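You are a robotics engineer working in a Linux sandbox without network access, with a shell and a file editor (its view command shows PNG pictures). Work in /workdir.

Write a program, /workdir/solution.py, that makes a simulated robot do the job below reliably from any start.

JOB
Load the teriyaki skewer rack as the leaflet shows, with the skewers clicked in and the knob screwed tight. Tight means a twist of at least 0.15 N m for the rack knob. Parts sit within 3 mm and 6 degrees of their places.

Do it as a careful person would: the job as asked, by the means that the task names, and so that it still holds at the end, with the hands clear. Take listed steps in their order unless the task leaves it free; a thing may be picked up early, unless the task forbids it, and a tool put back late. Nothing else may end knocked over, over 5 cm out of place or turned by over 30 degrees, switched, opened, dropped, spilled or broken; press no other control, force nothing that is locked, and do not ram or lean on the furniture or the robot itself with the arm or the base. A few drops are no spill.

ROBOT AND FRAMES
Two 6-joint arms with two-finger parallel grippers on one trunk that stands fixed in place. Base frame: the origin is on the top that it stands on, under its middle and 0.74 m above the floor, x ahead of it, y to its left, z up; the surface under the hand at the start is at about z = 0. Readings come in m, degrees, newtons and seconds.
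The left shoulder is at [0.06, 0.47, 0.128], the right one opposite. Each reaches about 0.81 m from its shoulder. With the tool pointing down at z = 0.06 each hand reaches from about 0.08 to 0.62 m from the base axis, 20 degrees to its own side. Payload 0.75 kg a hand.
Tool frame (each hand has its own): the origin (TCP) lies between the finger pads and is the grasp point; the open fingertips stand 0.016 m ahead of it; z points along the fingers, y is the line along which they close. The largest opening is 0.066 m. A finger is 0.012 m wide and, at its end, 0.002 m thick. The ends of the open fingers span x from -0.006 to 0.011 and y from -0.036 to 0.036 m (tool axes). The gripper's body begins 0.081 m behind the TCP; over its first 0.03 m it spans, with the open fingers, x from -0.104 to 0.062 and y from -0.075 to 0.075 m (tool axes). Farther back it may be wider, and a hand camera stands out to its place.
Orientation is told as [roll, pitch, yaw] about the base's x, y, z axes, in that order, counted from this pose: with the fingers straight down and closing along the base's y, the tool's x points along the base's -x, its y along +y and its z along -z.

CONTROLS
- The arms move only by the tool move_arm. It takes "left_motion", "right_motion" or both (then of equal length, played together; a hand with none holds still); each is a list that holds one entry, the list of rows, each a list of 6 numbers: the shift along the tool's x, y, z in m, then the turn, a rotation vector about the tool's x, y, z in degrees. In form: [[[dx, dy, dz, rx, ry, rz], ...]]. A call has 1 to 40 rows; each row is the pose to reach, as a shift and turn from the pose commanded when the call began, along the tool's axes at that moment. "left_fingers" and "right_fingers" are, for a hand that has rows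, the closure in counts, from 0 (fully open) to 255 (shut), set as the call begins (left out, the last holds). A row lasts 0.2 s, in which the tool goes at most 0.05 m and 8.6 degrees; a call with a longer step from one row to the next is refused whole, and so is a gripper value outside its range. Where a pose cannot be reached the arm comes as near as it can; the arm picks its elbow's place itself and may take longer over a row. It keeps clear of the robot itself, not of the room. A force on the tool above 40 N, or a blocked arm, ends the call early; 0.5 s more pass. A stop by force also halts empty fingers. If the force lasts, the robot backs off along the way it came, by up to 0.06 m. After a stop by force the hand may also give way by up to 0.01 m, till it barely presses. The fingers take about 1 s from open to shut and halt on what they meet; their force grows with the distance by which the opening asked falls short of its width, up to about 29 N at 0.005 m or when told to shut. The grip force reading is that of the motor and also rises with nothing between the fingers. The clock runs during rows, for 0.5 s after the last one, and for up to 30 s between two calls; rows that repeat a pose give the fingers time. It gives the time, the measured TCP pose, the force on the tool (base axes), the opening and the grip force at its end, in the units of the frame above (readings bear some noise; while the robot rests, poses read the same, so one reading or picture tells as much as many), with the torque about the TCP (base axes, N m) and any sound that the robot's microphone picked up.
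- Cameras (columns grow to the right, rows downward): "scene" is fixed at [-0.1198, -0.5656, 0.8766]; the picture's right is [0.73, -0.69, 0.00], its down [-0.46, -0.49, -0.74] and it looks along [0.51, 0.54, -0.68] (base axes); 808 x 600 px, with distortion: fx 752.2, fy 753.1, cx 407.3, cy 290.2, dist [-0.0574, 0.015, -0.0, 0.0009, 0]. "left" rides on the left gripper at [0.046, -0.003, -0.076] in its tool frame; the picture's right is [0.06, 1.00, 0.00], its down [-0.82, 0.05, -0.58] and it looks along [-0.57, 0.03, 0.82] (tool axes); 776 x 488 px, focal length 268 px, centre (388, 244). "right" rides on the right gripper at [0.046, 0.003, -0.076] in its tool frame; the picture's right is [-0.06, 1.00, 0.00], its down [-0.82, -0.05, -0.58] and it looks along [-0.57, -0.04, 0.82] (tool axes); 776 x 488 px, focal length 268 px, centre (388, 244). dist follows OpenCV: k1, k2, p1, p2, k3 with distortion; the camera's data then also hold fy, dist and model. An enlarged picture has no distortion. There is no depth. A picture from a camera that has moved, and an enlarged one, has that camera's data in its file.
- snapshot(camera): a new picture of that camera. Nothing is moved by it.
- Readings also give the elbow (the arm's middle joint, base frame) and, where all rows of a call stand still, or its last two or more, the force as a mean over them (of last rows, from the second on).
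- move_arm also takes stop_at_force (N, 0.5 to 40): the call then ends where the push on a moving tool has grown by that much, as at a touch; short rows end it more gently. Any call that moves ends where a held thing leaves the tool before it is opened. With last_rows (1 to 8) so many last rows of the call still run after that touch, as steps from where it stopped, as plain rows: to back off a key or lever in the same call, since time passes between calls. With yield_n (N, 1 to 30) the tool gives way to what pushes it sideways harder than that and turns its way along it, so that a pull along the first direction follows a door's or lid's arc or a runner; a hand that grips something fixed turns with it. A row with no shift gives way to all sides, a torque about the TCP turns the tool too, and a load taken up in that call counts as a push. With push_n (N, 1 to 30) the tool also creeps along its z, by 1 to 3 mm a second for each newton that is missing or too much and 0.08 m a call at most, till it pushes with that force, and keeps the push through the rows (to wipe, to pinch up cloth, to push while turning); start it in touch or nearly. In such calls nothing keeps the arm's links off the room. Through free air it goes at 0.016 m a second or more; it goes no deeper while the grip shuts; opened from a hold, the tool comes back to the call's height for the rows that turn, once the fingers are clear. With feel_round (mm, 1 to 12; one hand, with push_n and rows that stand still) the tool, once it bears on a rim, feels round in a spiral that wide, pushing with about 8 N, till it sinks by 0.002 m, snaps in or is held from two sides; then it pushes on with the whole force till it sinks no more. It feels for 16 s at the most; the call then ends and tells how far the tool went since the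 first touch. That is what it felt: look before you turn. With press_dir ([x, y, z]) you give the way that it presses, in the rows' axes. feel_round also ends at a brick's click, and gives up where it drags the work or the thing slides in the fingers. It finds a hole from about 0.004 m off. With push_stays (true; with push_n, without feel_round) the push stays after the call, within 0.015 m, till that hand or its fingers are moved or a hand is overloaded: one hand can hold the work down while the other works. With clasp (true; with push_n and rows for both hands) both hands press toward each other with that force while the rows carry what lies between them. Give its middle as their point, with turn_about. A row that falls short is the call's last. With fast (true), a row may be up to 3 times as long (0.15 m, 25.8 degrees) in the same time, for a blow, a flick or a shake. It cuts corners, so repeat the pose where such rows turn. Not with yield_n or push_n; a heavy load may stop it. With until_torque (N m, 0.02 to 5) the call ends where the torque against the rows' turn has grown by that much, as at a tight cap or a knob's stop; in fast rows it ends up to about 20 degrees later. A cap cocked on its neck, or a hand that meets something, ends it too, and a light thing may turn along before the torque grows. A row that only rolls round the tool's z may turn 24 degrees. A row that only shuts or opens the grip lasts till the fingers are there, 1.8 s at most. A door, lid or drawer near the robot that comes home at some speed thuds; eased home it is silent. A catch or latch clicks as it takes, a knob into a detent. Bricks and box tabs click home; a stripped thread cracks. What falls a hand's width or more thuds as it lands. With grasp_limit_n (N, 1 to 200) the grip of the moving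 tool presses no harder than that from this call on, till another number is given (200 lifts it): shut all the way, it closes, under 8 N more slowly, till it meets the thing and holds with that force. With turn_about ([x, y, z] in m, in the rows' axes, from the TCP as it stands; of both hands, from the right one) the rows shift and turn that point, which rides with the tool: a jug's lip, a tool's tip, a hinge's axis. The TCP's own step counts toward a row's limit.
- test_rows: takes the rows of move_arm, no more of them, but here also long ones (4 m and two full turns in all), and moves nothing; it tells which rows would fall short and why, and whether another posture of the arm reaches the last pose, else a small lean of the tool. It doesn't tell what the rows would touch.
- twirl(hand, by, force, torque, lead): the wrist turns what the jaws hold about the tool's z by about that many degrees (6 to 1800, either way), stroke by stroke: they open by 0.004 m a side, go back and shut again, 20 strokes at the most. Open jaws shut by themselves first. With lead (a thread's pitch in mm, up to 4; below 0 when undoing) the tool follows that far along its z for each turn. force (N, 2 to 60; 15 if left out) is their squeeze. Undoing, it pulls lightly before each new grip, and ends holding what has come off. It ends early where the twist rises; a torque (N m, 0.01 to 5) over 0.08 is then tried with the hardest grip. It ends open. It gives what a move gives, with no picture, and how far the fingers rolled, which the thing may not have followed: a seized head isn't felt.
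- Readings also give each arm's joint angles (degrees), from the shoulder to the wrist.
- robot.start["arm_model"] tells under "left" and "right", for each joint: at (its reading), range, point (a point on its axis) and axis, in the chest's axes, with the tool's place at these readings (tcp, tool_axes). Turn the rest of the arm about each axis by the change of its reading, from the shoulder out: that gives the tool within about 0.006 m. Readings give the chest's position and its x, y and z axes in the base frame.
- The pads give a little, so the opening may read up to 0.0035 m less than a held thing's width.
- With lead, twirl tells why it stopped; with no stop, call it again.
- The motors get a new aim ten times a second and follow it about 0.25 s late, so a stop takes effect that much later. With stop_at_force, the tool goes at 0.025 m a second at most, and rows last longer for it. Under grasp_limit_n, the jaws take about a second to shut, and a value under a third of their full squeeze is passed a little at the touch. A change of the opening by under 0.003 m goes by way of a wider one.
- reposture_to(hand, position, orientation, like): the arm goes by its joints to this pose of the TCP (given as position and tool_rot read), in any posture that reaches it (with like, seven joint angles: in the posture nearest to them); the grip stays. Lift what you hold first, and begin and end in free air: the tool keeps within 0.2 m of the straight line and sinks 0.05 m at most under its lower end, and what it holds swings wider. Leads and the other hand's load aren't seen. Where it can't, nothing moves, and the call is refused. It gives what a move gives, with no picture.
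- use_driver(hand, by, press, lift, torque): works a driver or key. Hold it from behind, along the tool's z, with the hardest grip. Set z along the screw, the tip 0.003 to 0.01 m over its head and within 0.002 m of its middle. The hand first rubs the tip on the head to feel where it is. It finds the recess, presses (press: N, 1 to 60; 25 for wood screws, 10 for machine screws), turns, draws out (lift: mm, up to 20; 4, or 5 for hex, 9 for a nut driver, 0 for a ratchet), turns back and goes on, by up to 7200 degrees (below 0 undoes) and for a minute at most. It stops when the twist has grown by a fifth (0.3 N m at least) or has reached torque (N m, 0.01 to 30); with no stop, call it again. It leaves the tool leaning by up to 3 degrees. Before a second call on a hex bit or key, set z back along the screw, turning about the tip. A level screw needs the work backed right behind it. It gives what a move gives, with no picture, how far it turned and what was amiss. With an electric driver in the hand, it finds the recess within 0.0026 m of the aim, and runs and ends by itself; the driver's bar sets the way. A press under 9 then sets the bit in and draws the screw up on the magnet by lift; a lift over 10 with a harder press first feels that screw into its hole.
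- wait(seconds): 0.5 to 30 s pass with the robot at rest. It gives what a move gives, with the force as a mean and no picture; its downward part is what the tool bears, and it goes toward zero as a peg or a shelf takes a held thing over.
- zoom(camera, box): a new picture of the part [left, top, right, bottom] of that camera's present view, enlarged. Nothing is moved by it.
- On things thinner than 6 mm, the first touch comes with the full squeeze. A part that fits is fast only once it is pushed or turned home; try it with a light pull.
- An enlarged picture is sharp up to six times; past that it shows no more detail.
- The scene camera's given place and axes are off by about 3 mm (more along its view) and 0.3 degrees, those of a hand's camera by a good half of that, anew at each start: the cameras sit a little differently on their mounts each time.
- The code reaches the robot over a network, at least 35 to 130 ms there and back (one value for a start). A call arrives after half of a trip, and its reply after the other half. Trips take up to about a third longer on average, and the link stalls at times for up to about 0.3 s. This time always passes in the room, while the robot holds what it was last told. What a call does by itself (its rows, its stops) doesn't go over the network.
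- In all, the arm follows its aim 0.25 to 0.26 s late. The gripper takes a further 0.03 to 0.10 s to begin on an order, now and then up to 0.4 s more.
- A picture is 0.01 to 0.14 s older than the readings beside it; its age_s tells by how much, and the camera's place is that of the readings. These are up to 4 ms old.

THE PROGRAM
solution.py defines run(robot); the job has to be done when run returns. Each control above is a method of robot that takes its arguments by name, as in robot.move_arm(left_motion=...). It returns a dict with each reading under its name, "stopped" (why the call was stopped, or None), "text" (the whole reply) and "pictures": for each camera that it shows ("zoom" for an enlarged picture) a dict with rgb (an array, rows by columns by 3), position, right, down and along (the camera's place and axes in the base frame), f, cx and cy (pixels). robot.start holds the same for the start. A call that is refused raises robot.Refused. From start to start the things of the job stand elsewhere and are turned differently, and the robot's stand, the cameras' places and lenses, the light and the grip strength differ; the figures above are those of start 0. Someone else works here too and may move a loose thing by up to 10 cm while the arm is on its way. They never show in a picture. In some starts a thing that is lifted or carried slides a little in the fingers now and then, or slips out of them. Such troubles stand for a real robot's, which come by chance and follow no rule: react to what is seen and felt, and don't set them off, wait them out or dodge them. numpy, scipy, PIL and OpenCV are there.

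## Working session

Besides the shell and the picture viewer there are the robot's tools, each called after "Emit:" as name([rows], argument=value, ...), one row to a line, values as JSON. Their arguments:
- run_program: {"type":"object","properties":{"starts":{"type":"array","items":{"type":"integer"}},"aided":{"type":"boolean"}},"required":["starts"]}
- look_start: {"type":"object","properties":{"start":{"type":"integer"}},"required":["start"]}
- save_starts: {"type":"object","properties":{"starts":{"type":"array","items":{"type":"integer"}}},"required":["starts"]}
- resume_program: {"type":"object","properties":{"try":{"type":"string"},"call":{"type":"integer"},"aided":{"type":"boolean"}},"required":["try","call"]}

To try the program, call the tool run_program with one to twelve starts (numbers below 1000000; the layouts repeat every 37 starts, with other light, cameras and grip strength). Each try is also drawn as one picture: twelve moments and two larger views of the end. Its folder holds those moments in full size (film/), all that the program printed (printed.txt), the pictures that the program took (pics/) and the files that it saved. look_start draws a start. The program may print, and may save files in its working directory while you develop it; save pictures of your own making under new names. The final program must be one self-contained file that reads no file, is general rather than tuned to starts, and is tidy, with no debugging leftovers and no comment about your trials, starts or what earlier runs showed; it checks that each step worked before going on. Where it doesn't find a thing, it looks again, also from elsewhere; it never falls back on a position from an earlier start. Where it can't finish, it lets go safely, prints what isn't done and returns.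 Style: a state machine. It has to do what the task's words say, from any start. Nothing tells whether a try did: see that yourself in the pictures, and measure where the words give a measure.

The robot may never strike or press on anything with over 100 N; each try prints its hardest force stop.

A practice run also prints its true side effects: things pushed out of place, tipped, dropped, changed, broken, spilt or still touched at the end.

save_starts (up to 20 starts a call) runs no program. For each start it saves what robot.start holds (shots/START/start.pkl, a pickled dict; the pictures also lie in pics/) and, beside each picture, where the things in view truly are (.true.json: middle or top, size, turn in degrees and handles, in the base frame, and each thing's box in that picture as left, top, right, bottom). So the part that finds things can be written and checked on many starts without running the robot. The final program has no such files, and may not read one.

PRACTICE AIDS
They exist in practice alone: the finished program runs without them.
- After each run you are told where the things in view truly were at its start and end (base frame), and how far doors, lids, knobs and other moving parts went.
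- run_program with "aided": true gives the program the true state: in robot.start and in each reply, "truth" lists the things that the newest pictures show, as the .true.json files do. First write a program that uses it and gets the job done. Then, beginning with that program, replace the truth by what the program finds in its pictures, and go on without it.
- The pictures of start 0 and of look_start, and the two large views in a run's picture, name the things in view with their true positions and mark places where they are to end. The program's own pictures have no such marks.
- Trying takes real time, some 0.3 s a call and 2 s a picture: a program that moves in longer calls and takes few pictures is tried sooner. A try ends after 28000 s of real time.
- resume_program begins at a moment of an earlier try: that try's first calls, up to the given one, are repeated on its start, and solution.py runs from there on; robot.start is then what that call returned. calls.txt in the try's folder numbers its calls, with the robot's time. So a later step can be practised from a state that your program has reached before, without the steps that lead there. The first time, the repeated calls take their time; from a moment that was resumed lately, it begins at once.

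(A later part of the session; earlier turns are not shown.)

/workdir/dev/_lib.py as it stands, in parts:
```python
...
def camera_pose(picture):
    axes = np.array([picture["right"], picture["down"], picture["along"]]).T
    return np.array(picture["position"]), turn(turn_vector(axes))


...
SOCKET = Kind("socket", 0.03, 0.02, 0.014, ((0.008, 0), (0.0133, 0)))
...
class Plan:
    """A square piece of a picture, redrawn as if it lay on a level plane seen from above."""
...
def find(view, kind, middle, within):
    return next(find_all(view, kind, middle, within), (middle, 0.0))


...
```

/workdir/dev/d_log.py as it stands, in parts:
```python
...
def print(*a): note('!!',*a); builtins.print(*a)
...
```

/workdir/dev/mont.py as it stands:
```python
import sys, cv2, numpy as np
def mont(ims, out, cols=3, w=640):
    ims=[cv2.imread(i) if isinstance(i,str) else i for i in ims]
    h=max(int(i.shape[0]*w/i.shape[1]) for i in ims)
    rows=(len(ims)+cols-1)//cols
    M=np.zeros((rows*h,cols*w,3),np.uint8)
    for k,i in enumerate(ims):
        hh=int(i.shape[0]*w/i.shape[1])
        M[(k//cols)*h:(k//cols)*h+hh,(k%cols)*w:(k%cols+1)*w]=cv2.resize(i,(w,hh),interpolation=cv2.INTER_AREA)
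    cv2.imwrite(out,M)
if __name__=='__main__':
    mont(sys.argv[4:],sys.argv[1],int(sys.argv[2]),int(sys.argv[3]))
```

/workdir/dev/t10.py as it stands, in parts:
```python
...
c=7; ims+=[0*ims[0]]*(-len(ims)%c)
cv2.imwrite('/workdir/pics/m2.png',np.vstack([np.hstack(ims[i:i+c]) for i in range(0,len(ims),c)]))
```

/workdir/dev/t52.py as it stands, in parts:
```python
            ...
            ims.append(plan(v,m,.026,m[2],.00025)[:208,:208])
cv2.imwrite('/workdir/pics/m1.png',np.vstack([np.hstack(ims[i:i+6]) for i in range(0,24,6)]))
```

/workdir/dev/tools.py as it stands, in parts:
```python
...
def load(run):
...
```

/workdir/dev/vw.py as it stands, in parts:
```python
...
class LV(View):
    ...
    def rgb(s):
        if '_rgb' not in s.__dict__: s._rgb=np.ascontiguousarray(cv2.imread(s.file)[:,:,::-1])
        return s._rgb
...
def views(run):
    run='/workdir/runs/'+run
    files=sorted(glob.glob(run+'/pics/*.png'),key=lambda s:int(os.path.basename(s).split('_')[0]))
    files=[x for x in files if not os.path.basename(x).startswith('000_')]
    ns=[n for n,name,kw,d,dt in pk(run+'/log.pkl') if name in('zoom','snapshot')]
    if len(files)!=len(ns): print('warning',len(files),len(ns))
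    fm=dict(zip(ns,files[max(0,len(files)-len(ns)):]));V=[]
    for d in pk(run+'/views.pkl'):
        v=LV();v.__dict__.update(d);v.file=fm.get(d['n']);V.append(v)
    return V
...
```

Emit:
run_program(starts=[24,25,26,27,28,29,30,31,32,33,34,35])

```text
start 24: the program ran to its end; ended at 2061 s after 1555 calls; force stops 0; side effects: none; picture: runs/038_start24/film.png
truly, at the start (base frame, m): skewer rack middle [0.404, 0.137, 0.094], turned -92.0 degrees; chicken chunk middle [0.213, 0.481, 0.02], turned 81.0 degrees; chicken chunk middle [0.201, 0.41, 0.02], turned 128.0 degrees; chicken chunk middle [0.189, 0.339, 0.02], turned 175.0 degrees; mushroom cap middle [0.266, -0.021, 0.021], turned 118.0 degrees; mushroom cap middle [0.263, -0.093, 0.021], turned 165.0 degrees; mushroom cap middle [0.259, -0.165, 0.021], turned -148.0 degrees; chicken chunk middle [0.284, 0.469, 0.02], turned 143.0 degrees; chicken chunk middle [0.272, 0.398, 0.02], turned -170.0 degrees; chicken chunk middle [0.26, 0.327, 0.02], turned -123.0 degrees; pineapple chunk middle [0.336, -0.025, 0.018], turned -180.0 degrees; pineapple chunk middle [0.333, -0.098, 0.018], turned -133.0 degrees; pineapple chunk middle [0.331, -0.17, 0.018], turned -86.0 degrees; broccoli crown middle [0.41, -0.028, 0.029], turned -149.0 degrees; broccoli crown middle [0.406, -0.1, 0.029], turned -102.0 degrees; skewer brace middle [0.428, 0.464, 0.007], turned -21.0 degrees
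truly, at the end (base frame, m): skewer rack middle [0.404, 0.137, 0.094], turned -92.0 degrees; chicken chunk middle [0.347, 0.138, 0.088], turned 35.0 degrees; chicken chunk middle [0.431, 0.085, 0.042], turned -111.0 degrees; chicken chunk middle [0.345, 0.14, 0.042], turned 130.0 degrees; mushroom cap middle [0.432, 0.084, 0.065], turned 142.0 degrees; mushroom cap middle [0.346, 0.137, 0.065], turned -176.0 degrees; mushroom cap middle [0.435, 0.185, 0.065], turned -138.0 degrees; chicken chunk middle [0.434, 0.185, 0.088], turned 76.0 degrees; chicken chunk middle [0.434, 0.188, 0.042], turned 102.0 degrees; chicken chunk middle [0.432, 0.084, 0.088], turned -132.0 degrees; pineapple chunk middle [0.43, 0.084, 0.108], turned -161.0 degrees; pineapple chunk middle [0.344, 0.138, 0.108], turned -143.0 degrees; pineapple chunk middle [0.436, 0.184, 0.108], turned -63.0 degrees; broccoli crown middle [0.432, 0.085, 0.135], turned -120.0 degrees; broccoli crown middle [0.346, 0.139, 0.135], turned -90.0 degrees; broccoli crown middle [0.434, 0.185, 0.135], turned -21.0 degrees
pick: the arm fell short
thread: the chicken has slid in the fingers
The knob is down and tightened with 0.24 N m.

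start 25: the program ran to its end; ended at 2061 s after 1545 calls; force stops 0; side effects: none; picture: runs/038_start25/film.png
truly, at the start (base frame, m): skewer rack middle [0.38, 0.135, 0.094], turned -89.0 degrees; chicken chunk middle [0.22, 0.445, 0.02], turned 104.0 degrees; chicken chunk middle [0.237, 0.375, 0.02], turned 151.0 degrees; chicken chunk middle [0.255, 0.305, 0.02], turned -162.0 degrees; mushroom cap middle [0.29, -0.02, 0.021], turned 121.0 degrees; mushroom cap middle [0.29, -0.092, 0.021], turned 168.0 degrees; mushroom cap middle [0.29, -0.164, 0.021], turned -145.0 degrees; chicken chunk middle [0.29, 0.462, 0.02], turned 166.0 degrees; chicken chunk middle [0.307, 0.392, 0.02], turned -147.0 degrees; chicken chunk middle [0.325, 0.322, 0.02], turned -100.0 degrees; pineapple chunk middle [0.36, -0.02, 0.018], turned -177.0 degrees; pineapple chunk middle [0.361, -0.093, 0.018], turned -130.0 degrees; pineapple chunk middle [0.363, -0.166, 0.018], turned -83.0 degrees; broccoli crown middle [0.434, -0.019, 0.029], turned -146.0 degrees; broccoli crown middle [0.434, -0.091, 0.029], turned -99.0 degrees; broccoli crown middle [0.434, -0.163, 0.029], turned -52.0 degrees
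truly, at the end (base frame, m): skewer rack middle [0.38, 0.135, 0.094], turned -89.0 degrees; chicken chunk middle [0.411, 0.086, 0.042], turned 56.0 degrees; chicken chunk middle [0.324, 0.134, 0.042], turned 127.0 degrees; chicken chunk middle [0.41, 0.086, 0.088], turned -176.0 degrees; mushroom cap middle [0.41, 0.083, 0.065], turned 145.0 degrees; mushroom cap middle [0.321, 0.133, 0.065], turned -176.0 degrees; mushroom cap middle [0.41, 0.187, 0.065], turned -137.0 degrees; chicken chunk middle [0.409, 0.184, 0.042], turned 115.0 degrees; chicken chunk middle [0.323, 0.135, 0.088], turned 175.0 degrees; chicken chunk middle [0.41, 0.186, 0.088], turned -149.0 degrees; pineapple chunk middle [0.409, 0.086, 0.108], turned 170.0 degrees; pineapple chunk middle [0.322, 0.133, 0.108], turned -118.0 degrees; pineapple chunk middle [0.41, 0.184, 0.108], turned -64.0 degrees; broccoli crown middle [0.409, 0.087, 0.135], turned -120.0 degrees; broccoli crown middle [0.321, 0.135, 0.135], turned -95.0 degrees; broccoli crown middle [0.409, 0.186, 0.135], turned -23.0 degrees
thread: stopped in row 9 (left hand): the held thing left the tool; the commanded pose is now the measured one
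The knob is down and tightened with 0.28 N m.

start 26: the program ran to its end; ended at 2007 s after 1506 calls; force stops 0; side effects: none; picture: runs/038_start26/film.png
truly, at the start (base frame, m): skewer rack middle [0.404, 0.139, 0.094], turned -86.0 degrees; chicken chunk middle [0.253, 0.478, 0.02], turned 70.0 degrees; chicken chunk middle [0.229, 0.41, 0.02], turned 117.0 degrees; chicken chunk middle [0.204, 0.342, 0.02], turned 164.0 degrees; mushroom cap middle [0.269, -0.026, 0.021], turned 118.0 degrees; mushroom cap middle [0.266, -0.098, 0.021], turned 165.0 degrees; mushroom cap middle [0.262, -0.17, 0.021], turned -148.0 degrees; chicken chunk middle [0.321, 0.453, 0.02], turned 132.0 degrees; chicken chunk middle [0.296, 0.385, 0.02], turned 179.0 degrees; chicken chunk middle [0.272, 0.318, 0.02], turned -134.0 degrees; pineapple chunk middle [0.339, -0.029, 0.018], turned -180.0 degrees; pineapple chunk middle [0.336, -0.103, 0.018], turned -133.0 degrees; pineapple chunk middle [0.334, -0.175, 0.018], turned -86.0 degrees; broccoli crown middle [0.413, -0.032, 0.029], turned -149.0 degrees; broccoli crown middle [0.409, -0.104, 0.029], turned -102.0 degrees; broccoli crown middle [0.405, -0.177, 0.029], turned -55.0 degrees
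truly, at the end (base frame, m): skewer rack middle [0.404, 0.138, 0.094], turned -87.0 degrees; chicken chunk middle [0.429, 0.19, 0.042], turned 9.0 degrees; chicken chunk middle [0.435, 0.089, 0.042], turned 121.0 degrees; chicken chunk middle [0.345, 0.134, 0.042], turned 155.0 degrees; mushroom cap middle [0.435, 0.089, 0.065], turned 141.0 degrees; mushroom cap middle [0.345, 0.134, 0.065], turned -179.0 degrees; mushroom cap middle [0.431, 0.191, 0.065], turned -136.0 degrees; chicken chunk middle [0.429, 0.189, 0.088], turned 78.0 degrees; chicken chunk middle [0.434, 0.089, 0.088], turned 137.0 degrees; chicken chunk middle [0.345, 0.134, 0.088], turned -146.0 degrees; pineapple chunk middle [0.433, 0.089, 0.108], turned 171.0 degrees; pineapple chunk middle [0.345, 0.133, 0.108], turned -118.0 degrees; pineapple chunk middle [0.429, 0.188, 0.108], turned -64.0 degrees; broccoli crown middle [0.434, 0.09, 0.135], turned -88.0 degrees; broccoli crown middle [0.345, 0.135, 0.135], turned -92.0 degrees; broccoli crown middle [0.429, 0.19, 0.135], turned -38.0 degrees
The knob is down and tightened with 0.29 N m.

start 27: the program ran to its end; ended at 1757 s after 1302 calls; force stops 0; side effects: none; picture: runs/038_start27/film.png
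truly, at the start (base frame, m): skewer rack middle [0.361, 0.145, 0.094], turned -90.0 degrees; chicken chunk middle [0.254, 0.489, 0.02], turned 59.0 degrees; chicken chunk middle [0.217, 0.428, 0.02], turned 106.0 degrees; chicken chunk middle [0.18, 0.366, 0.02], turned 153.0 degrees; mushroom cap middle [0.123, -0.017, 0.021], turned 120.0 degrees; mushroom cap middle [0.122, -0.089, 0.021], turned 167.0 degrees; mushroom cap middle [0.121, -0.161, 0.021], turned -146.0 degrees; chicken chunk middle [0.316, 0.452, 0.02], turned 121.0 degrees; chicken chunk middle [0.279, 0.39, 0.02], turned 168.0 degrees; chicken chunk middle [0.242, 0.329, 0.02], turned -145.0 degrees; pineapple chunk middle [0.194, -0.018, 0.018], turned -178.0 degrees; pineapple chunk middle [0.193, -0.092, 0.018], turned -131.0 degrees; pineapple chunk middle [0.193, -0.164, 0.018], turned -84.0 degrees; broccoli crown middle [0.268, -0.019, 0.029], turned -147.0 degrees; broccoli crown middle [0.266, -0.091, 0.029], turned -100.0 degrees; broccoli crown middle [0.265, -0.163, 0.029], turned -53.0 degrees
truly, at the end (base frame, m): skewer rack middle [0.361, 0.145, 0.094], turned -90.0 degrees; chicken chunk middle [0.39, 0.194, 0.042], turned -18.0 degrees; chicken chunk middle [0.303, 0.144, 0.042], turned -164.0 degrees; chicken chunk middle [0.39, 0.094, 0.042], turned -7.0 degrees; mushroom cap middle [0.39, 0.093, 0.065], turned 151.0 degrees; mushroom cap middle [0.39, 0.194, 0.065], turned -124.0 degrees; mushroom cap middle [0.302, 0.145, 0.065], turned -111.0 degrees; chicken chunk middle [0.389, 0.194, 0.088], turned 60.0 degrees; chicken chunk middle [0.303, 0.144, 0.088], turned 128.0 degrees; chicken chunk middle [0.39, 0.094, 0.088], turned -151.0 degrees; pineapple chunk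 middle [0.387, 0.094, 0.108], turned -152.0 degrees; pineapple chunk middle [0.301, 0.143, 0.108], turned -134.0 degrees; pineapple chunk middle [0.39, 0.192, 0.108], turned -70.0 degrees; broccoli crown middle [0.391, 0.094, 0.135], turned -130.0 degrees; broccoli crown middle [0.301, 0.145, 0.135], turned -80.0 degrees; broccoli crown middle [0.389, 0.194, 0.135], turned -15.0 degrees
The knob is down and tightened with 0.32 N m.

start 28: the program ran to its end; ended at 1999 s after 1438 calls; force stops 0; side effects: none; picture: runs/038_start28/film.png
truly, at the start (base frame, m): skewer rack middle [0.361, 0.145, 0.094], turned -90.0 degrees; chicken chunk middle [0.21, 0.475, 0.02], turned 80.0 degrees; chicken chunk middle [0.197, 0.405, 0.02], turned 127.0 degrees; chicken chunk middle [0.184, 0.334, 0.02], turned 174.0 degrees; mushroom cap middle [0.251, -0.028, 0.021], turned 122.0 degrees; mushroom cap middle [0.252, -0.1, 0.021], turned 169.0 degrees; mushroom cap middle [0.253, -0.172, 0.021], turned -144.0 degrees; chicken chunk middle [0.28, 0.462, 0.02], turned 142.0 degrees; chicken chunk middle [0.267, 0.392, 0.02], turned -171.0 degrees; chicken chunk middle [0.255, 0.321, 0.02], turned -124.0 degrees; pineapple chunk middle [0.321, -0.027, 0.018], turned -176.0 degrees; pineapple chunk middle [0.323, -0.1, 0.018], turned -129.0 degrees; pineapple chunk middle [0.325, -0.173, 0.018], turned -82.0 degrees; broccoli crown middle [0.395, -0.026, 0.029], turned -145.0 degrees; broccoli crown middle [0.395, -0.098, 0.029], turned -98.0 degrees; broccoli crown middle [0.396, -0.17, 0.029], turned -51.0 degrees
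truly, at the end (base frame, m): skewer rack middle [0.36, 0.146, 0.094], turned -91.0 degrees; chicken chunk middle [0.301, 0.147, 0.088], turned 31.0 degrees; chicken chunk middle [0.387, 0.096, 0.042], turned -113.0 degrees; chicken chunk middle [0.302, 0.147, 0.042], turned 138.0 degrees; mushroom cap middle [0.388, 0.095, 0.065], turned 146.0 degrees; mushroom cap middle [0.303, 0.148, 0.065], turned -174.0 degrees; mushroom cap middle [0.39, 0.197, 0.065], turned -138.0 degrees; chicken chunk middle [0.389, 0.197, 0.042], turned 76.0 degrees; chicken chunk middle [0.387, 0.096, 0.088], turned 161.0 degrees; chicken chunk middle [0.389, 0.197, 0.088], turned -151.0 degrees; pineapple chunk middle [0.386, 0.097, 0.108], turned 169.0 degrees; pineapple chunk middle [0.3, 0.146, 0.108], turned -118.0 degrees; pineapple chunk middle [0.389, 0.195, 0.108], turned -59.0 degrees; broccoli crown middle [0.39, 0.095, 0.135], turned -139.0 degrees; broccoli crown middle [0.301, 0.147, 0.135], turned -91.0 degrees; broccoli crown middle [0.389, 0.196, 0.135], turned -22.0 degrees
The knob is down and tightened with 0.31 N m.

start 29: the program ran to its end; ended at 2000 s after 1519 calls; force stops 0; side effects: none; picture: runs/038_start29/film.png
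truly, at the start (base frame, m): skewer rack middle [0.361, 0.145, 0.094], turned -90.0 degrees; chicken chunk middle [0.192, 0.458, 0.02], turned 119.0 degrees; chicken chunk middle [0.227, 0.395, 0.02], turned 166.0 degrees; chicken chunk middle [0.262, 0.332, 0.02], turned -147.0 degrees; mushroom cap middle [0.24, -0.011, 0.021], turned 117.0 degrees; mushroom cap middle [0.235, -0.083, 0.021], turned 164.0 degrees; mushroom cap middle [0.229, -0.154, 0.021], turned -149.0 degrees; chicken chunk middle [0.255, 0.493, 0.02], turned -179.0 degrees; chicken chunk middle [0.29, 0.43, 0.02], turned -132.0 degrees; chicken chunk middle [0.325, 0.366, 0.02], turned -85.0 degrees; pineapple chunk middle [0.31, -0.016, 0.018], turned 179.0 degrees; pineapple chunk middle [0.305, -0.09, 0.018], turned -134.0 degrees; pineapple chunk middle [0.301, -0.162, 0.018], turned -87.0 degrees; broccoli crown middle [0.384, -0.022, 0.029], turned -150.0 degrees; broccoli crown middle [0.378, -0.093, 0.029], turned -103.0 degrees; broccoli crown middle [0.372, -0.165, 0.029], turned -56.0 degrees
truly, at the end (base frame, m): skewer rack middle [0.308, 0.158, 0.094], turned -90.0 degrees; chicken chunk middle [0.337, 0.207, 0.088], turned 56.0 degrees; chicken chunk middle [0.335, 0.108, 0.042], turned -109.0 degrees; chicken chunk middle [0.336, 0.108, 0.088], turned -34.0 degrees; mushroom cap middle [0.336, 0.108, 0.065], turned -98.0 degrees; mushroom cap middle [0.249, 0.158, 0.065], turned 176.0 degrees; mushroom cap middle [0.335, 0.208, 0.065], turned -143.0 degrees; chicken chunk middle [0.249, 0.157, 0.042], turned 121.0 degrees; chicken chunk middle [0.336, 0.209, 0.042], turned 167.0 degrees; chicken chunk middle [0.25, 0.157, 0.088], turned -124.0 degrees; pineapple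 chunk middle [0.337, 0.106, 0.108], turned -46.0 degrees; pineapple chunk middle [0.248, 0.155, 0.108], turned -125.0 degrees; pineapple chunk middle [0.336, 0.206, 0.108], turned -84.0 degrees; broccoli crown middle [0.337, 0.107, 0.135], turned -148.0 degrees; broccoli crown middle [0.248, 0.159, 0.135], turned -97.0 degrees; broccoli crown middle [0.336, 0.21, 0.135], turned -28.0 degrees
seat_spider: stopped in row 13 (left hand): the held thing left the tool; the commanded pose is now the measured one
The knob is down and tightened with 0.29 N m.

start 30: the program ran to its end; ended at 1848 s after 1369 calls; force stops 0; side effects: none; picture: runs/038_start30/film.png
truly, at the start (base frame, m): skewer rack middle [0.384, 0.148, 0.094], turned -90.0 degrees; chicken chunk middle [0.218, 0.489, 0.02], turned 104.0 degrees; chicken chunk middle [0.236, 0.419, 0.02], turned 151.0 degrees; chicken chunk middle [0.253, 0.349, 0.02], turned -162.0 degrees; mushroom cap middle [0.22, -0.033, 0.021], turned 120.0 degrees; mushroom cap middle [0.219, -0.105, 0.021], turned 167.0 degrees; mushroom cap middle [0.217, -0.177, 0.021], turned -146.0 degrees; chicken chunk middle [0.288, 0.506, 0.02], turned 166.0 degrees; chicken chunk middle [0.306, 0.436, 0.02], turned -147.0 degrees; chicken chunk middle [0.323, 0.366, 0.02], turned -100.0 degrees; pineapple chunk middle [0.29, -0.034, 0.018], turned -178.0 degrees; pineapple chunk middle [0.29, -0.107, 0.018], turned -131.0 degrees; pineapple chunk middle [0.29, -0.18, 0.018], turned -84.0 degrees; broccoli crown middle [0.364, -0.035, 0.029], turned -147.0 degrees; broccoli crown middle [0.363, -0.107, 0.029], turned -100.0 degrees; broccoli crown middle [0.361, -0.179, 0.029], turned -53.0 degrees
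truly, at the end (base frame, m): skewer rack middle [0.334, 0.11, 0.094], turned -89.0 degrees; chicken chunk middle [0.364, 0.06, 0.042], turned -168.0 degrees; chicken chunk middle [0.276, 0.109, 0.042], turned 121.0 degrees; chicken chunk middle [0.364, 0.161, 0.042], turned 154.0 degrees; mushroom cap middle [0.365, 0.061, 0.065], turned 144.0 degrees; mushroom cap middle [0.276, 0.109, 0.065], turned -179.0 degrees; mushroom cap middle [0.364, 0.161, 0.065], turned -146.0 degrees; chicken chunk middle [0.364, 0.06, 0.088], turned 106.0 degrees; chicken chunk middle [0.276, 0.11, 0.088], turned 162.0 degrees; chicken chunk middle [0.363, 0.162, 0.088], turned -155.0 degrees; pineapple chunk middle [0.362, 0.061, 0.108], turned 166.0 degrees; pineapple chunk middle [0.275, 0.109, 0.108], turned -123.0 degrees; pineapple chunk middle [0.364, 0.16, 0.108], turned -57.0 degrees; broccoli crown middle [0.362, 0.06, 0.135], turned 171.0 degrees; broccoli crown middle [0.276, 0.11, 0.135], turned -96.0 degrees; broccoli crown middle [0.362, 0.16, 0.135], turned -28.0 degrees
The knob is down and tightened with 0.28 N m.

start 31: the program ran to its end; ended at 2114 s after 1592 calls; force stops 0; side effects: none; picture: runs/038_start31/film.png
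truly, at the start (base frame, m): skewer rack middle [0.371, 0.14, 0.094], turned -90.0 degrees; chicken chunk middle [0.224, 0.479, 0.02], turned 76.0 degrees; chicken chunk middle [0.207, 0.41, 0.02], turned 123.0 degrees; chicken chunk middle [0.189, 0.34, 0.02], turned 170.0 degrees; mushroom cap middle [0.23, -0.027, 0.021], turned 123.0 degrees; mushroom cap middle [0.232, -0.099, 0.021], turned 170.0 degrees; mushroom cap middle [0.235, -0.171, 0.021], turned -143.0 degrees; chicken chunk middle [0.294, 0.462, 0.02], turned 138.0 degrees; chicken chunk middle [0.276, 0.392, 0.02], turned -175.0 degrees; chicken chunk middle [0.258, 0.322, 0.02], turned -128.0 degrees; pineapple chunk middle [0.3, -0.025, 0.018], turned -175.0 degrees; pineapple chunk middle [0.303, -0.098, 0.018], turned -128.0 degrees; pineapple chunk middle [0.307, -0.17, 0.018], turned -81.0 degrees; broccoli crown middle [0.374, -0.022, 0.029], turned -144.0 degrees; broccoli crown middle [0.376, -0.094, 0.029], turned -97.0 degrees; broccoli crown middle [0.378, -0.166, 0.029], turned -50.0 degrees
truly, at the end (base frame, m): skewer rack middle [0.371, 0.14, 0.094], turned -90.0 degrees; chicken chunk middle [0.313, 0.14, 0.042], turned -76.0 degrees; chicken chunk middle [0.4, 0.09, 0.042], turned -48.0 degrees; chicken chunk middle [0.398, 0.19, 0.042], turned 116.0 degrees; mushroom cap middle [0.4, 0.089, 0.065], turned 146.0 degrees; mushroom cap middle [0.311, 0.139, 0.065], turned 40.0 degrees; mushroom cap middle [0.399, 0.191, 0.065], turned -139.0 degrees; chicken chunk middle [0.311, 0.139, 0.088], turned 87.0 degrees; chicken chunk middle [0.4, 0.089, 0.088], turned 155.0 degrees; chicken chunk middle [0.399, 0.189, 0.088], turned -157.0 degrees; pineapple chunk middle [0.399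, 0.088, 0.108], turned -110.0 degrees; pineapple chunk middle [0.311, 0.139, 0.108], turned -139.0 degrees; pineapple chunk middle [0.399, 0.188, 0.108], turned -79.0 degrees; broccoli crown middle [0.313, 0.14, 0.135], turned -165.0 degrees; broccoli crown middle [0.398, 0.09, 0.135], turned -26.0 degrees; broccoli crown middle [0.398, 0.19, 0.135], turned -86.0 degrees
The knob is down and tightened with 0.32 N m.

start 32: the program ran to its end; ended at 1839 s after 1389 calls; force stops 0; side effects: none; picture: runs/038_start32/film.png
truly, at the start (base frame, m): skewer rack middle [0.408, 0.131, 0.094], turned -91.0 degrees; chicken chunk middle [0.261, 0.489, 0.02], turned 82.0 degrees; chicken chunk middle [0.251, 0.418, 0.02], turned 129.0 degrees; chicken chunk middle [0.241, 0.346, 0.02], turned 176.0 degrees; mushroom cap middle [0.237, -0.028, 0.021], turned 123.0 degrees; mushroom cap middle [0.239, -0.1, 0.021], turned 170.0 degrees; mushroom cap middle [0.242, -0.172, 0.021], turned -143.0 degrees; chicken chunk middle [0.332, 0.479, 0.02], turned 144.0 degrees; chicken chunk middle [0.322, 0.408, 0.02], turned -169.0 degrees; chicken chunk middle [0.313, 0.337, 0.02], turned -122.0 degrees; pineapple chunk middle [0.307, -0.026, 0.018], turned -175.0 degrees; pineapple chunk middle [0.31, -0.099, 0.018], turned -128.0 degrees; pineapple chunk middle [0.314, -0.171, 0.018], turned -81.0 degrees; broccoli crown middle [0.381, -0.022, 0.029], turned -144.0 degrees; broccoli crown middle [0.383, -0.094, 0.029], turned -97.0 degrees; skewer brace middle [0.416, 0.459, 0.007], turned -41.0 degrees
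truly, at the end (base frame, m): skewer rack middle [0.408, 0.131, 0.094], turned -91.0 degrees; chicken chunk middle [0.351, 0.133, 0.042], turned 35.0 degrees; chicken chunk middle [0.435, 0.081, 0.042], turned 95.0 degrees; chicken chunk middle [0.439, 0.181, 0.042], turned 119.0 degrees; mushroom cap middle [0.436, 0.081, 0.065], turned 148.0 degrees; mushroom cap middle [0.35, 0.133, 0.065], turned -154.0 degrees; mushroom cap middle [0.438, 0.18, 0.065], turned -132.0 degrees; chicken chunk middle [0.349, 0.133, 0.088], turned 90.0 degrees; chicken chunk middle [0.437, 0.08, 0.088], turned 135.0 degrees; chicken chunk middle [0.436, 0.182, 0.088], turned -158.0 degrees; pineapple chunk middle [0.434, 0.08, 0.108], turned -159.0 degrees; pineapple chunk middle [0.349, 0.131, 0.108], turned -111.0 degrees; pineapple chunk middle [0.439, 0.181, 0.108], turned -56.0 degrees; broccoli crown middle [0.438, 0.081, 0.135], turned -160.0 degrees; broccoli crown middle [0.349, 0.133, 0.135], turned -83.0 degrees; broccoli crown middle [0.436, 0.182, 0.135], turned -19.0 degrees
pick: stopped in row 10 (left hand): the held thing left the tool; the commanded pose is now the measured one
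The knob is down and tightened with 0.22 N m.

start 33: the program ran to its end; ended at 1824 s after 1350 calls; force stops 0; side effects: none; picture: runs/038_start33/film.png
truly, at the start (base frame, m): skewer rack middle [0.361, 0.145, 0.094], turned -90.0 degrees; chicken chunk middle [0.248, 0.442, 0.02], turned 93.0 degrees; chicken chunk middle [0.252, 0.37, 0.02], turned 140.0 degrees; chicken chunk middle [0.255, 0.298, 0.02], turned -173.0 degrees; mushroom cap middle [0.284, -0.013, 0.021], turned 114.0 degrees; mushroom cap middle [0.276, -0.085, 0.021], turned 161.0 degrees; mushroom cap middle [0.267, -0.156, 0.021], turned -152.0 degrees; chicken chunk middle [0.32, 0.445, 0.02], turned 155.0 degrees; chicken chunk middle [0.323, 0.374, 0.02], turned -158.0 degrees; chicken chunk middle [0.327, 0.302, 0.02], turned -111.0 degrees; pineapple chunk middle [0.354, -0.022, 0.018], turned 176.0 degrees; pineapple chunk middle [0.346, -0.095, 0.018], turned -137.0 degrees; pineapple chunk middle [0.338, -0.167, 0.018], turned -90.0 degrees; broccoli crown middle [0.428, -0.03, 0.029], turned -153.0 degrees; broccoli crown middle [0.418, -0.102, 0.029], turned -106.0 degrees; broccoli crown middle [0.409, -0.173, 0.029], turned -59.0 degrees
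truly, at the end (base frame, m): skewer rack middle [0.36, 0.145, 0.094], turned -90.0 degrees; chicken chunk middle [0.389, 0.095, 0.042], turned 47.0 degrees; chicken chunk middle [0.302, 0.147, 0.042], turned 127.0 degrees; chicken chunk middle [0.388, 0.196, 0.042], turned 161.0 degrees; mushroom cap middle [0.39, 0.097, 0.065], turned 127.0 degrees; mushroom cap middle [0.302, 0.144, 0.065], turned -178.0 degrees; mushroom cap middle [0.389, 0.197, 0.065], turned -144.0 degrees; chicken chunk middle [0.389, 0.095, 0.088], turned 133.0 degrees; chicken chunk middle [0.302, 0.144, 0.088], turned -178.0 degrees; chicken chunk middle [0.388, 0.196, 0.088], turned -151.0 degrees; pineapple chunk middle [0.387, 0.096, 0.108], turned -174.0 degrees; pineapple chunk middle [0.3, 0.144, 0.108], turned -125.0 degrees; pineapple chunk middle [0.389, 0.195, 0.108], turned -74.0 degrees; broccoli crown middle [0.389, 0.095, 0.135], turned -150.0 degrees; broccoli crown middle [0.301, 0.146, 0.135], turned -105.0 degrees; broccoli crown middle [0.388, 0.197, 0.135], turned -36.0 degrees
The knob is down and tightened with 0.25 N m.

start 34: the program ran to its end; ended at 2360 s after 1643 calls; force stops 0; side effects: none; picture: runs/038_start34/film.png
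truly, at the start (base frame, m): skewer rack middle [0.357, 0.147, 0.094], turned -89.0 degrees; chicken chunk middle [0.251, 0.46, 0.02], turned 95.0 degrees; chicken chunk middle [0.258, 0.388, 0.02], turned 142.0 degrees; chicken chunk middle [0.264, 0.317, 0.02], turned -171.0 degrees; mushroom cap middle [0.217, -0.023, 0.021], turned 116.0 degrees; mushroom cap middle [0.211, -0.094, 0.021], turned 163.0 degrees; mushroom cap middle [0.204, -0.166, 0.021], turned -150.0 degrees; chicken chunk middle [0.323, 0.466, 0.02], turned 157.0 degrees; chicken chunk middle [0.329, 0.395, 0.02], turned -156.0 degrees; chicken chunk middle [0.336, 0.323, 0.02], turned -109.0 degrees; pineapple chunk middle [0.287, -0.029, 0.018], turned 178.0 degrees; pineapple chunk middle [0.281, -0.102, 0.018], turned -135.0 degrees; pineapple chunk middle [0.276, -0.174, 0.018], turned -88.0 degrees; broccoli crown middle [0.36, -0.034, 0.029], turned -151.0 degrees; broccoli crown middle [0.354, -0.106, 0.029], turned -104.0 degrees; broccoli crown middle [0.347, -0.178, 0.029], turned -57.0 degrees
truly, at the end (base frame, m): skewer rack middle [0.356, 0.148, 0.094], turned -90.0 degrees; chicken chunk middle [0.386, 0.097, 0.042], turned 48.0 degrees; chicken chunk middle [0.299, 0.147, 0.042], turned 129.0 degrees; chicken chunk middle [0.385, 0.197, 0.042], turned 150.0 degrees; mushroom cap middle [0.385, 0.096, 0.065], turned 148.0 degrees; mushroom cap middle [0.298, 0.147, 0.065], turned -174.0 degrees; mushroom cap middle [0.384, 0.198, 0.065], turned -142.0 degrees; chicken chunk middle [0.385, 0.099, 0.088], turned 112.0 degrees; chicken chunk middle [0.299, 0.147, 0.088], turned 168.0 degrees; chicken chunk middle [0.385, 0.197, 0.088], turned -149.0 degrees; pineapple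 chunk middle [0.383, 0.099, 0.108], turned -163.0 degrees; pineapple chunk middle [0.297, 0.146, 0.108], turned -119.0 degrees; pineapple chunk middle [0.384, 0.197, 0.108], turned -79.0 degrees; broccoli crown middle [0.384, 0.099, 0.135], turned -141.0 degrees; broccoli crown middle [0.296, 0.148, 0.135], turned -93.0 degrees; broccoli crown middle [0.384, 0.199, 0.135], turned -23.0 degrees
seat_skewer: the rack has been moved
seat_skewer: the rack has been moved
seat_skewer: the rack has been moved
approach: the skewer cannot be measured
seat_skewer: the rack has been moved
approach: the skewer is not where it was
The knob is down and tightened with 0.31 N m.

start 35: the program ran to its end; ended at 2013 s after 1478 calls; force stops 0; side effects: none; picture: runs/038_start35/film.png
truly, at the start (base frame, m): skewer rack middle [0.361, 0.145, 0.094], turned -90.0 degrees; chicken chunk middle [0.203, 0.451, 0.02], turned 111.0 degrees; chicken chunk middle [0.229, 0.384, 0.02], turned 158.0 degrees; chicken chunk middle [0.255, 0.316, 0.02], turned -155.0 degrees; mushroom cap middle [0.262, -0.01, 0.021], turned 115.0 degrees; mushroom cap middle [0.254, -0.081, 0.021], turned 162.0 degrees; mushroom cap middle [0.247, -0.153, 0.021], turned -151.0 degrees; chicken chunk middle [0.27, 0.477, 0.02], turned 173.0 degrees; chicken chunk middle [0.296, 0.409, 0.02], turned -140.0 degrees; chicken chunk middle [0.322, 0.342, 0.02], turned -93.0 degrees; pineapple chunk middle [0.331, -0.017, 0.018], turned 177.0 degrees; pineapple chunk middle [0.325, -0.09, 0.018], turned -136.0 degrees; pineapple chunk middle [0.318, -0.162, 0.018], turned -89.0 degrees; broccoli crown middle [0.405, -0.024, 0.029], turned -152.0 degrees; broccoli crown middle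 [0.397, -0.096, 0.029], turned -105.0 degrees; broccoli crown middle [0.389, -0.168, 0.029], turned -58.0 degrees
truly, at the end (base frame, m): skewer rack middle [0.361, 0.145, 0.094], turned -90.0 degrees; chicken chunk middle [0.303, 0.146, 0.088], turned 64.0 degrees; chicken chunk middle [0.39, 0.096, 0.042], turned 115.0 degrees; chicken chunk middle [0.39, 0.097, 0.088], turned 132.0 degrees; mushroom cap middle [0.391, 0.097, 0.065], turned 137.0 degrees; mushroom cap middle [0.302, 0.145, 0.065], turned 175.0 degrees; mushroom cap middle [0.391, 0.196, 0.065], turned -140.0 degrees; chicken chunk middle [0.303, 0.145, 0.042], turned 127.0 degrees; chicken chunk middle [0.391, 0.196, 0.042], turned 166.0 degrees; chicken chunk middle [0.39, 0.197, 0.088], turned -134.0 degrees; pineapple chunk middle [0.388, 0.096, 0.108], turned -171.0 degrees; pineapple chunk middle [0.302, 0.145, 0.108], turned -120.0 degrees; pineapple chunk middle [0.391, 0.195, 0.108], turned -71.0 degrees; broccoli crown middle [0.389, 0.096, 0.135], turned -151.0 degrees; broccoli crown middle [0.303, 0.145, 0.135], turned -110.0 degrees; broccoli crown middle [0.39, 0.196, 0.135], turned -29.0 degrees
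approach: the chicken cannot be measured
The knob is down and tightened with 0.33 N m.
```

```bash
cd /workdir/dev; cat > t53.py <<'EOF'
import cv2,glob,os,sys,json,numpy as np
from mont import mont
run=sys.argv[1];A=[];B=[]
for r in sorted(glob.glob(f'/workdir/runs/{run}_*')):
    P=sorted(glob.glob(r+'/pics/*.png'),key=lambda s:int(os.path.basename(s).split('_')[0]))
    im=cv2.imread(P[-1]);cv2.putText(im,r.split('start')[1],(10,40),0,1.3,(0,255,0),3);A.append(im)
    f=cv2.imread(sorted(glob.glob(r+'/film/*.png'))[-1]);h,w=f.shape[:2]
    im=cv2.resize(f[int(h*.27):int(h*.66),int(w*.38):int(w*.67)],None,fx=2,fy=2,interpolation=cv2.INTER_CUBIC);cv2.putText(im,r.split('start')[1],(10,40),0,1.3,(0,255,0),3);B.append(im)
mont(A,'/workdir/pics/m1.png',4,320);mont(B,'/workdir/pics/m2.png',4,340)
EOF
python t53.py 038; cd ../runs/038_start34; ls pics | grep png | sed -n 36,110p | tr '\n' ' '; sed -n 1,3p calls.txt | cut -c1-200
```

```text
087_left.png 090_zoom.png 092_zoom.png 096_zoom.png 100_zoom.png 1020_zoom.png 1024_zoom.png 1027_zoom.png 1029_zoom.png 102_zoom.png 1038_zoom.png 1043_zoom.png 1044_zoom.png 1069_zoom.png 1073_zoom.png 1076_zoom.png 1078_zoom.png 1086_zoom.png 1090_zoom.png 1091_zoom.png 1117_zoom.png 111_zoom.png 1121_zoom.png 1124_zoom.png 1126_zoom.png 1134_zoom.png 1138_zoom.png 1139_zoom.png 1168_zoom.png 1172_zoom.png 1176_zoom.png 1178_zoom.png 117_zoom.png 1189_zoom.png 118_left.png 1193_zoom.png 1194_zoom.png 1219_zoom.png 1223_zoom.png 1226_zoom.png 1228_zoom.png 1237_zoom.png 1241_zoom.png 1242_zoom.png 1267_zoom.png 1271_zoom.png 1274_zoom.png 1276_zoom.png 1284_zoom.png 1288_zoom.png 1289_zoom.png 1314_zoom.png 1318_zoom.png 1321_zoom.png 1323_zoom.png 1331_zoom.png 1335_zoom.png 1336_zoom.png 1360_zoom.png 1363_zoom.png 1365_zoom.png 1367_zoom.png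 1369_zoom.png 1417_zoom.png 1421_zoom.png 1424_zoom.png 1426_zoom.png 1435_zoom.png 1439_zoom.png 1440_zoom.png 1469_zoom.png 146_zoom.png 1473_zoom.png 1476_zoom.png 1478_zoom.png 1 1.2 s move_arm
2 3.2 s move_arm
3 4.3 s move_arm
```

View /workdir/pics/m1.png

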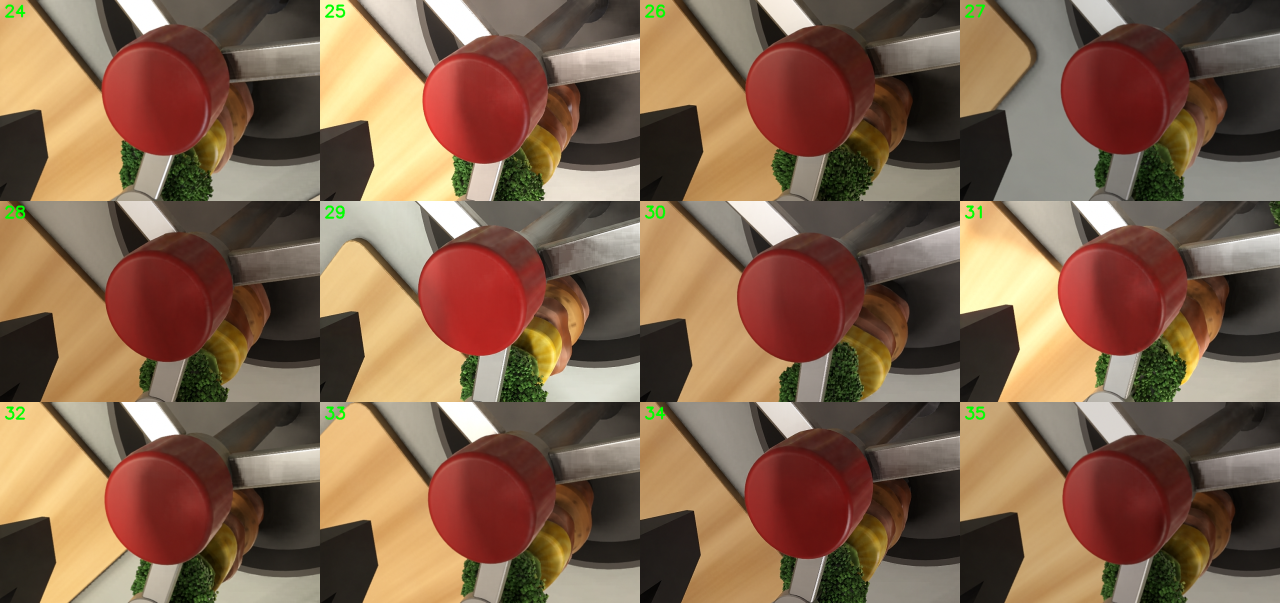

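View /workdir/pics/m2.png

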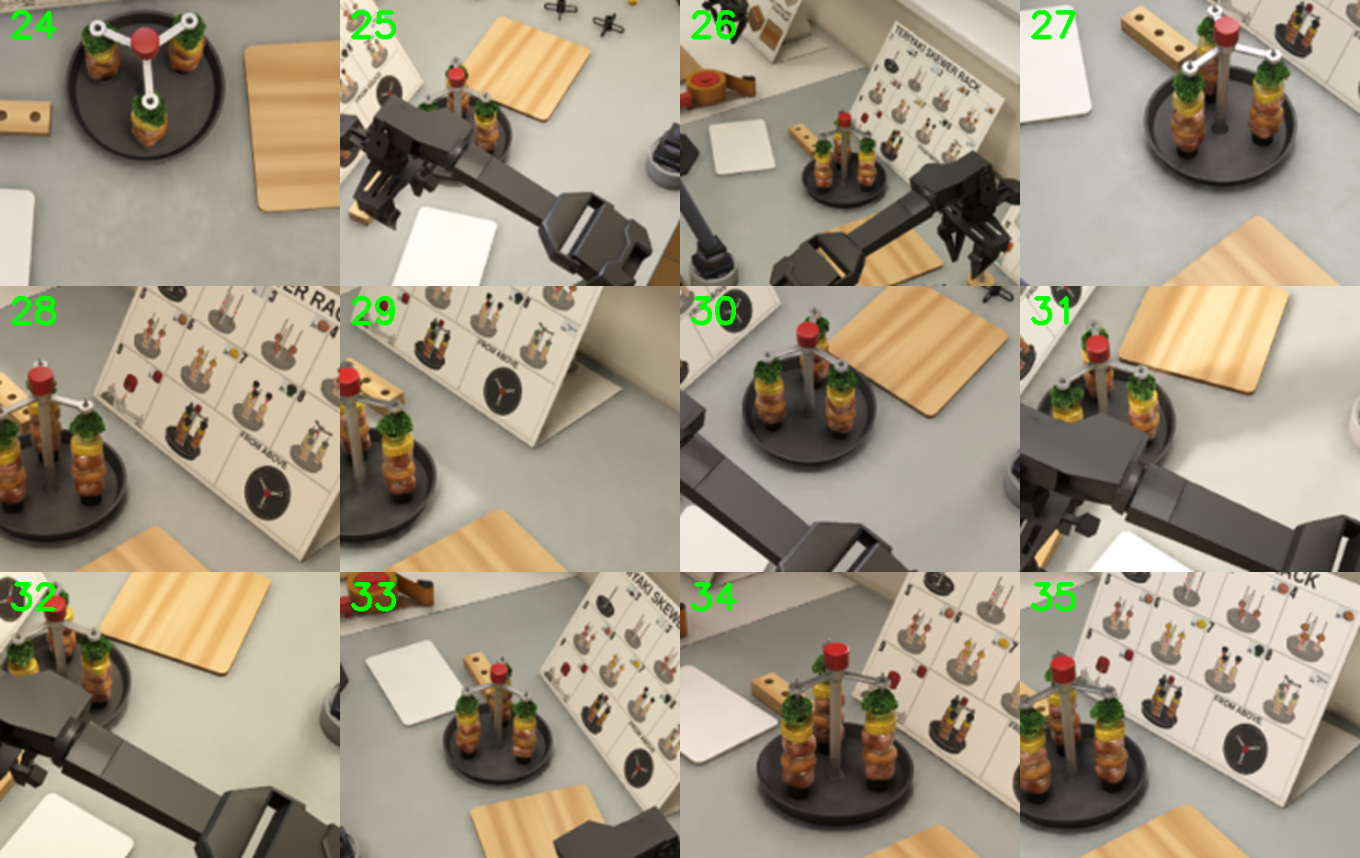

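```bash
cd /workdir/runs/038_start34; ls pics | grep png | sort -n | sed -n 36,125p | sed 's/.png//; s/_zoom/z/; s/_left/L/' | tr '\n' ' '; cd /workdir/dev; python - <<'EOF'
import cv2,glob,os
from mont import mont
P=sorted(glob.glob('/workdir/runs/038_start34/pics/*.png'),key=lambda s:int(os.path.basename(s).split('_')[0]))
n=lambda s:int(os.path.basename(s).split('_')[0])
S=[]
for a,b in zip(P,P[1:]):
    if 'left' in b and 'zoom' in a and n(b)==n(a)+1 and n(b)<700: S+=[a,b]
S=[p for p in P if n(p) in(92,111)]+S
ims=[]
for p in S[:9]:
    im=cv2.imread(p);cv2.putText(im,str(n(p)),(10,40),0,1.3,(0,255,0),3);ims.append(im)
mont(ims,'/workdir/pics/m1.png',3,470)
EOF
```

```text
087L 090z 092z 096z 100z 102z 111z 117z 118L 146z 153L 155z 157z 160z 164z 168z 170z 178z 184z 185L 212z 219L 221z 223z 225z 228z 232z 236z 238z 246z 252z 253L 279z 286L 288z 290z 294z 298z 300z 306L 308z 310z 312z 315z 319z 322z 324z 334z 339z 340L 366z 373L 375z 377z 381z 384z 386z 395z 400z 432z 434z 436z 438z 480z 482z 485z 489z 492z 494z 502z 507z 536z 538z 540z 543z 547z 553L 555z 557z 559z 561z 563z 565z 567z 569z 572z 574z 576z 578z 580z 
```

View /workdir/pics/m1.png

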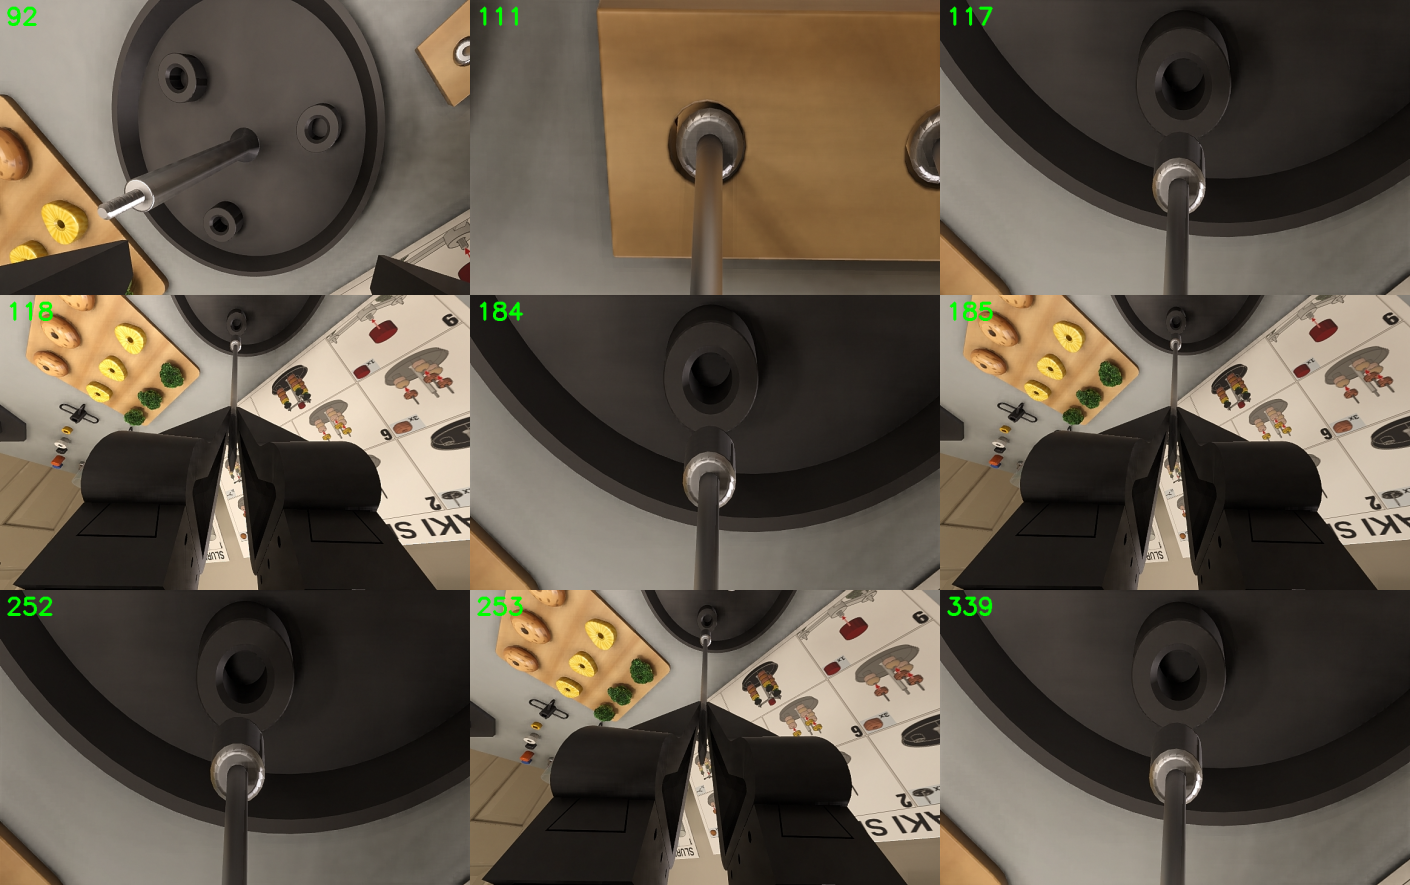

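```bash
cd /workdir/dev; cat ../runs/038_start34/pics/117_zoom.json | cut -c1-600; echo; grep -h " socket \[" ../runs/03[2-6]*/out.txt | grep -v "in socket" | awk '{print $NF}' | sort -n | uniq -c | head -14 | tr '\n' ';'; echo; cat > t54.py <<'EOF'
from vw import *
def jv(f):
    d=json.load(open(f[:-4]+'.json'));v=LV();v.file=f
    d=d.get('camera',d) if isinstance(d.get('camera'),dict) else d
    v.eye,v.axes=camera_pose(d);v.focal=d['f'];v.centre=np.array([d['cx'],d['cy']])-.5;v.size=np.array(v.rgb.shape[1::-1]);v.cast=np.ones(3);return v
if __name__=='__main__':
  for n in (117,184,252,339,400,507):
    v=jv(f'/workdir/runs/038_start34/pics/{n}_zoom.png')
    g=np.array([.386,.097,.03]) if n<450 else np.array([.299,.147,.03])
    m,s=find(v,SOCKET,g,.03)
    print(n,(m-g)*1e3,round(s,2),[round(find(v,SOCKET._replace(rings=(r,)),m,.001)[1],2) for r in SOCKET.rings],Plan(v,m,.014,.0005).rgb.mean())
EOF
python t54.py
```

```text
{"position": [0.3418, 0.151, 0.2974], "right": [0.7384, 0.6711, -0.0658], "down": [0.4637, -0.4345, 0.7722], "along": [0.4896, -0.6006, -0.632], "f": 1255.7, "cx": 390.3, "cy": 1055.8, "age_s": 0.035}

      3 0.0;      1 0.28;      1 0.29;      5 0.3;      6 0.31;     12 0.32;     11 0.33;      8 0.34;     14 0.35;     19 0.36;     25 0.37;     18 0.38;     11 0.39;     20 0.4;
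117 [-8.55 -9.02  0.  ] 0.22 [0.28, 0.29] 36.165146
184 [-8.44 -8.83  0.  ] 0.23 [0.28, 0.29] 35.186172
252 [-8.39 -9.19  0.  ] 0.21 [0.28, 0.26] 32.442554
339 [-8.18 -9.03  0.  ] 0.22 [0.28, 0.28] 38.476234
400 [-8.4  -9.01  0.  ] 0.23 [0.28, 0.0] 38.992863
507 [-12.59  -8.62   0.  ] 0.26 [0.28, 0.29] 41.810993
```

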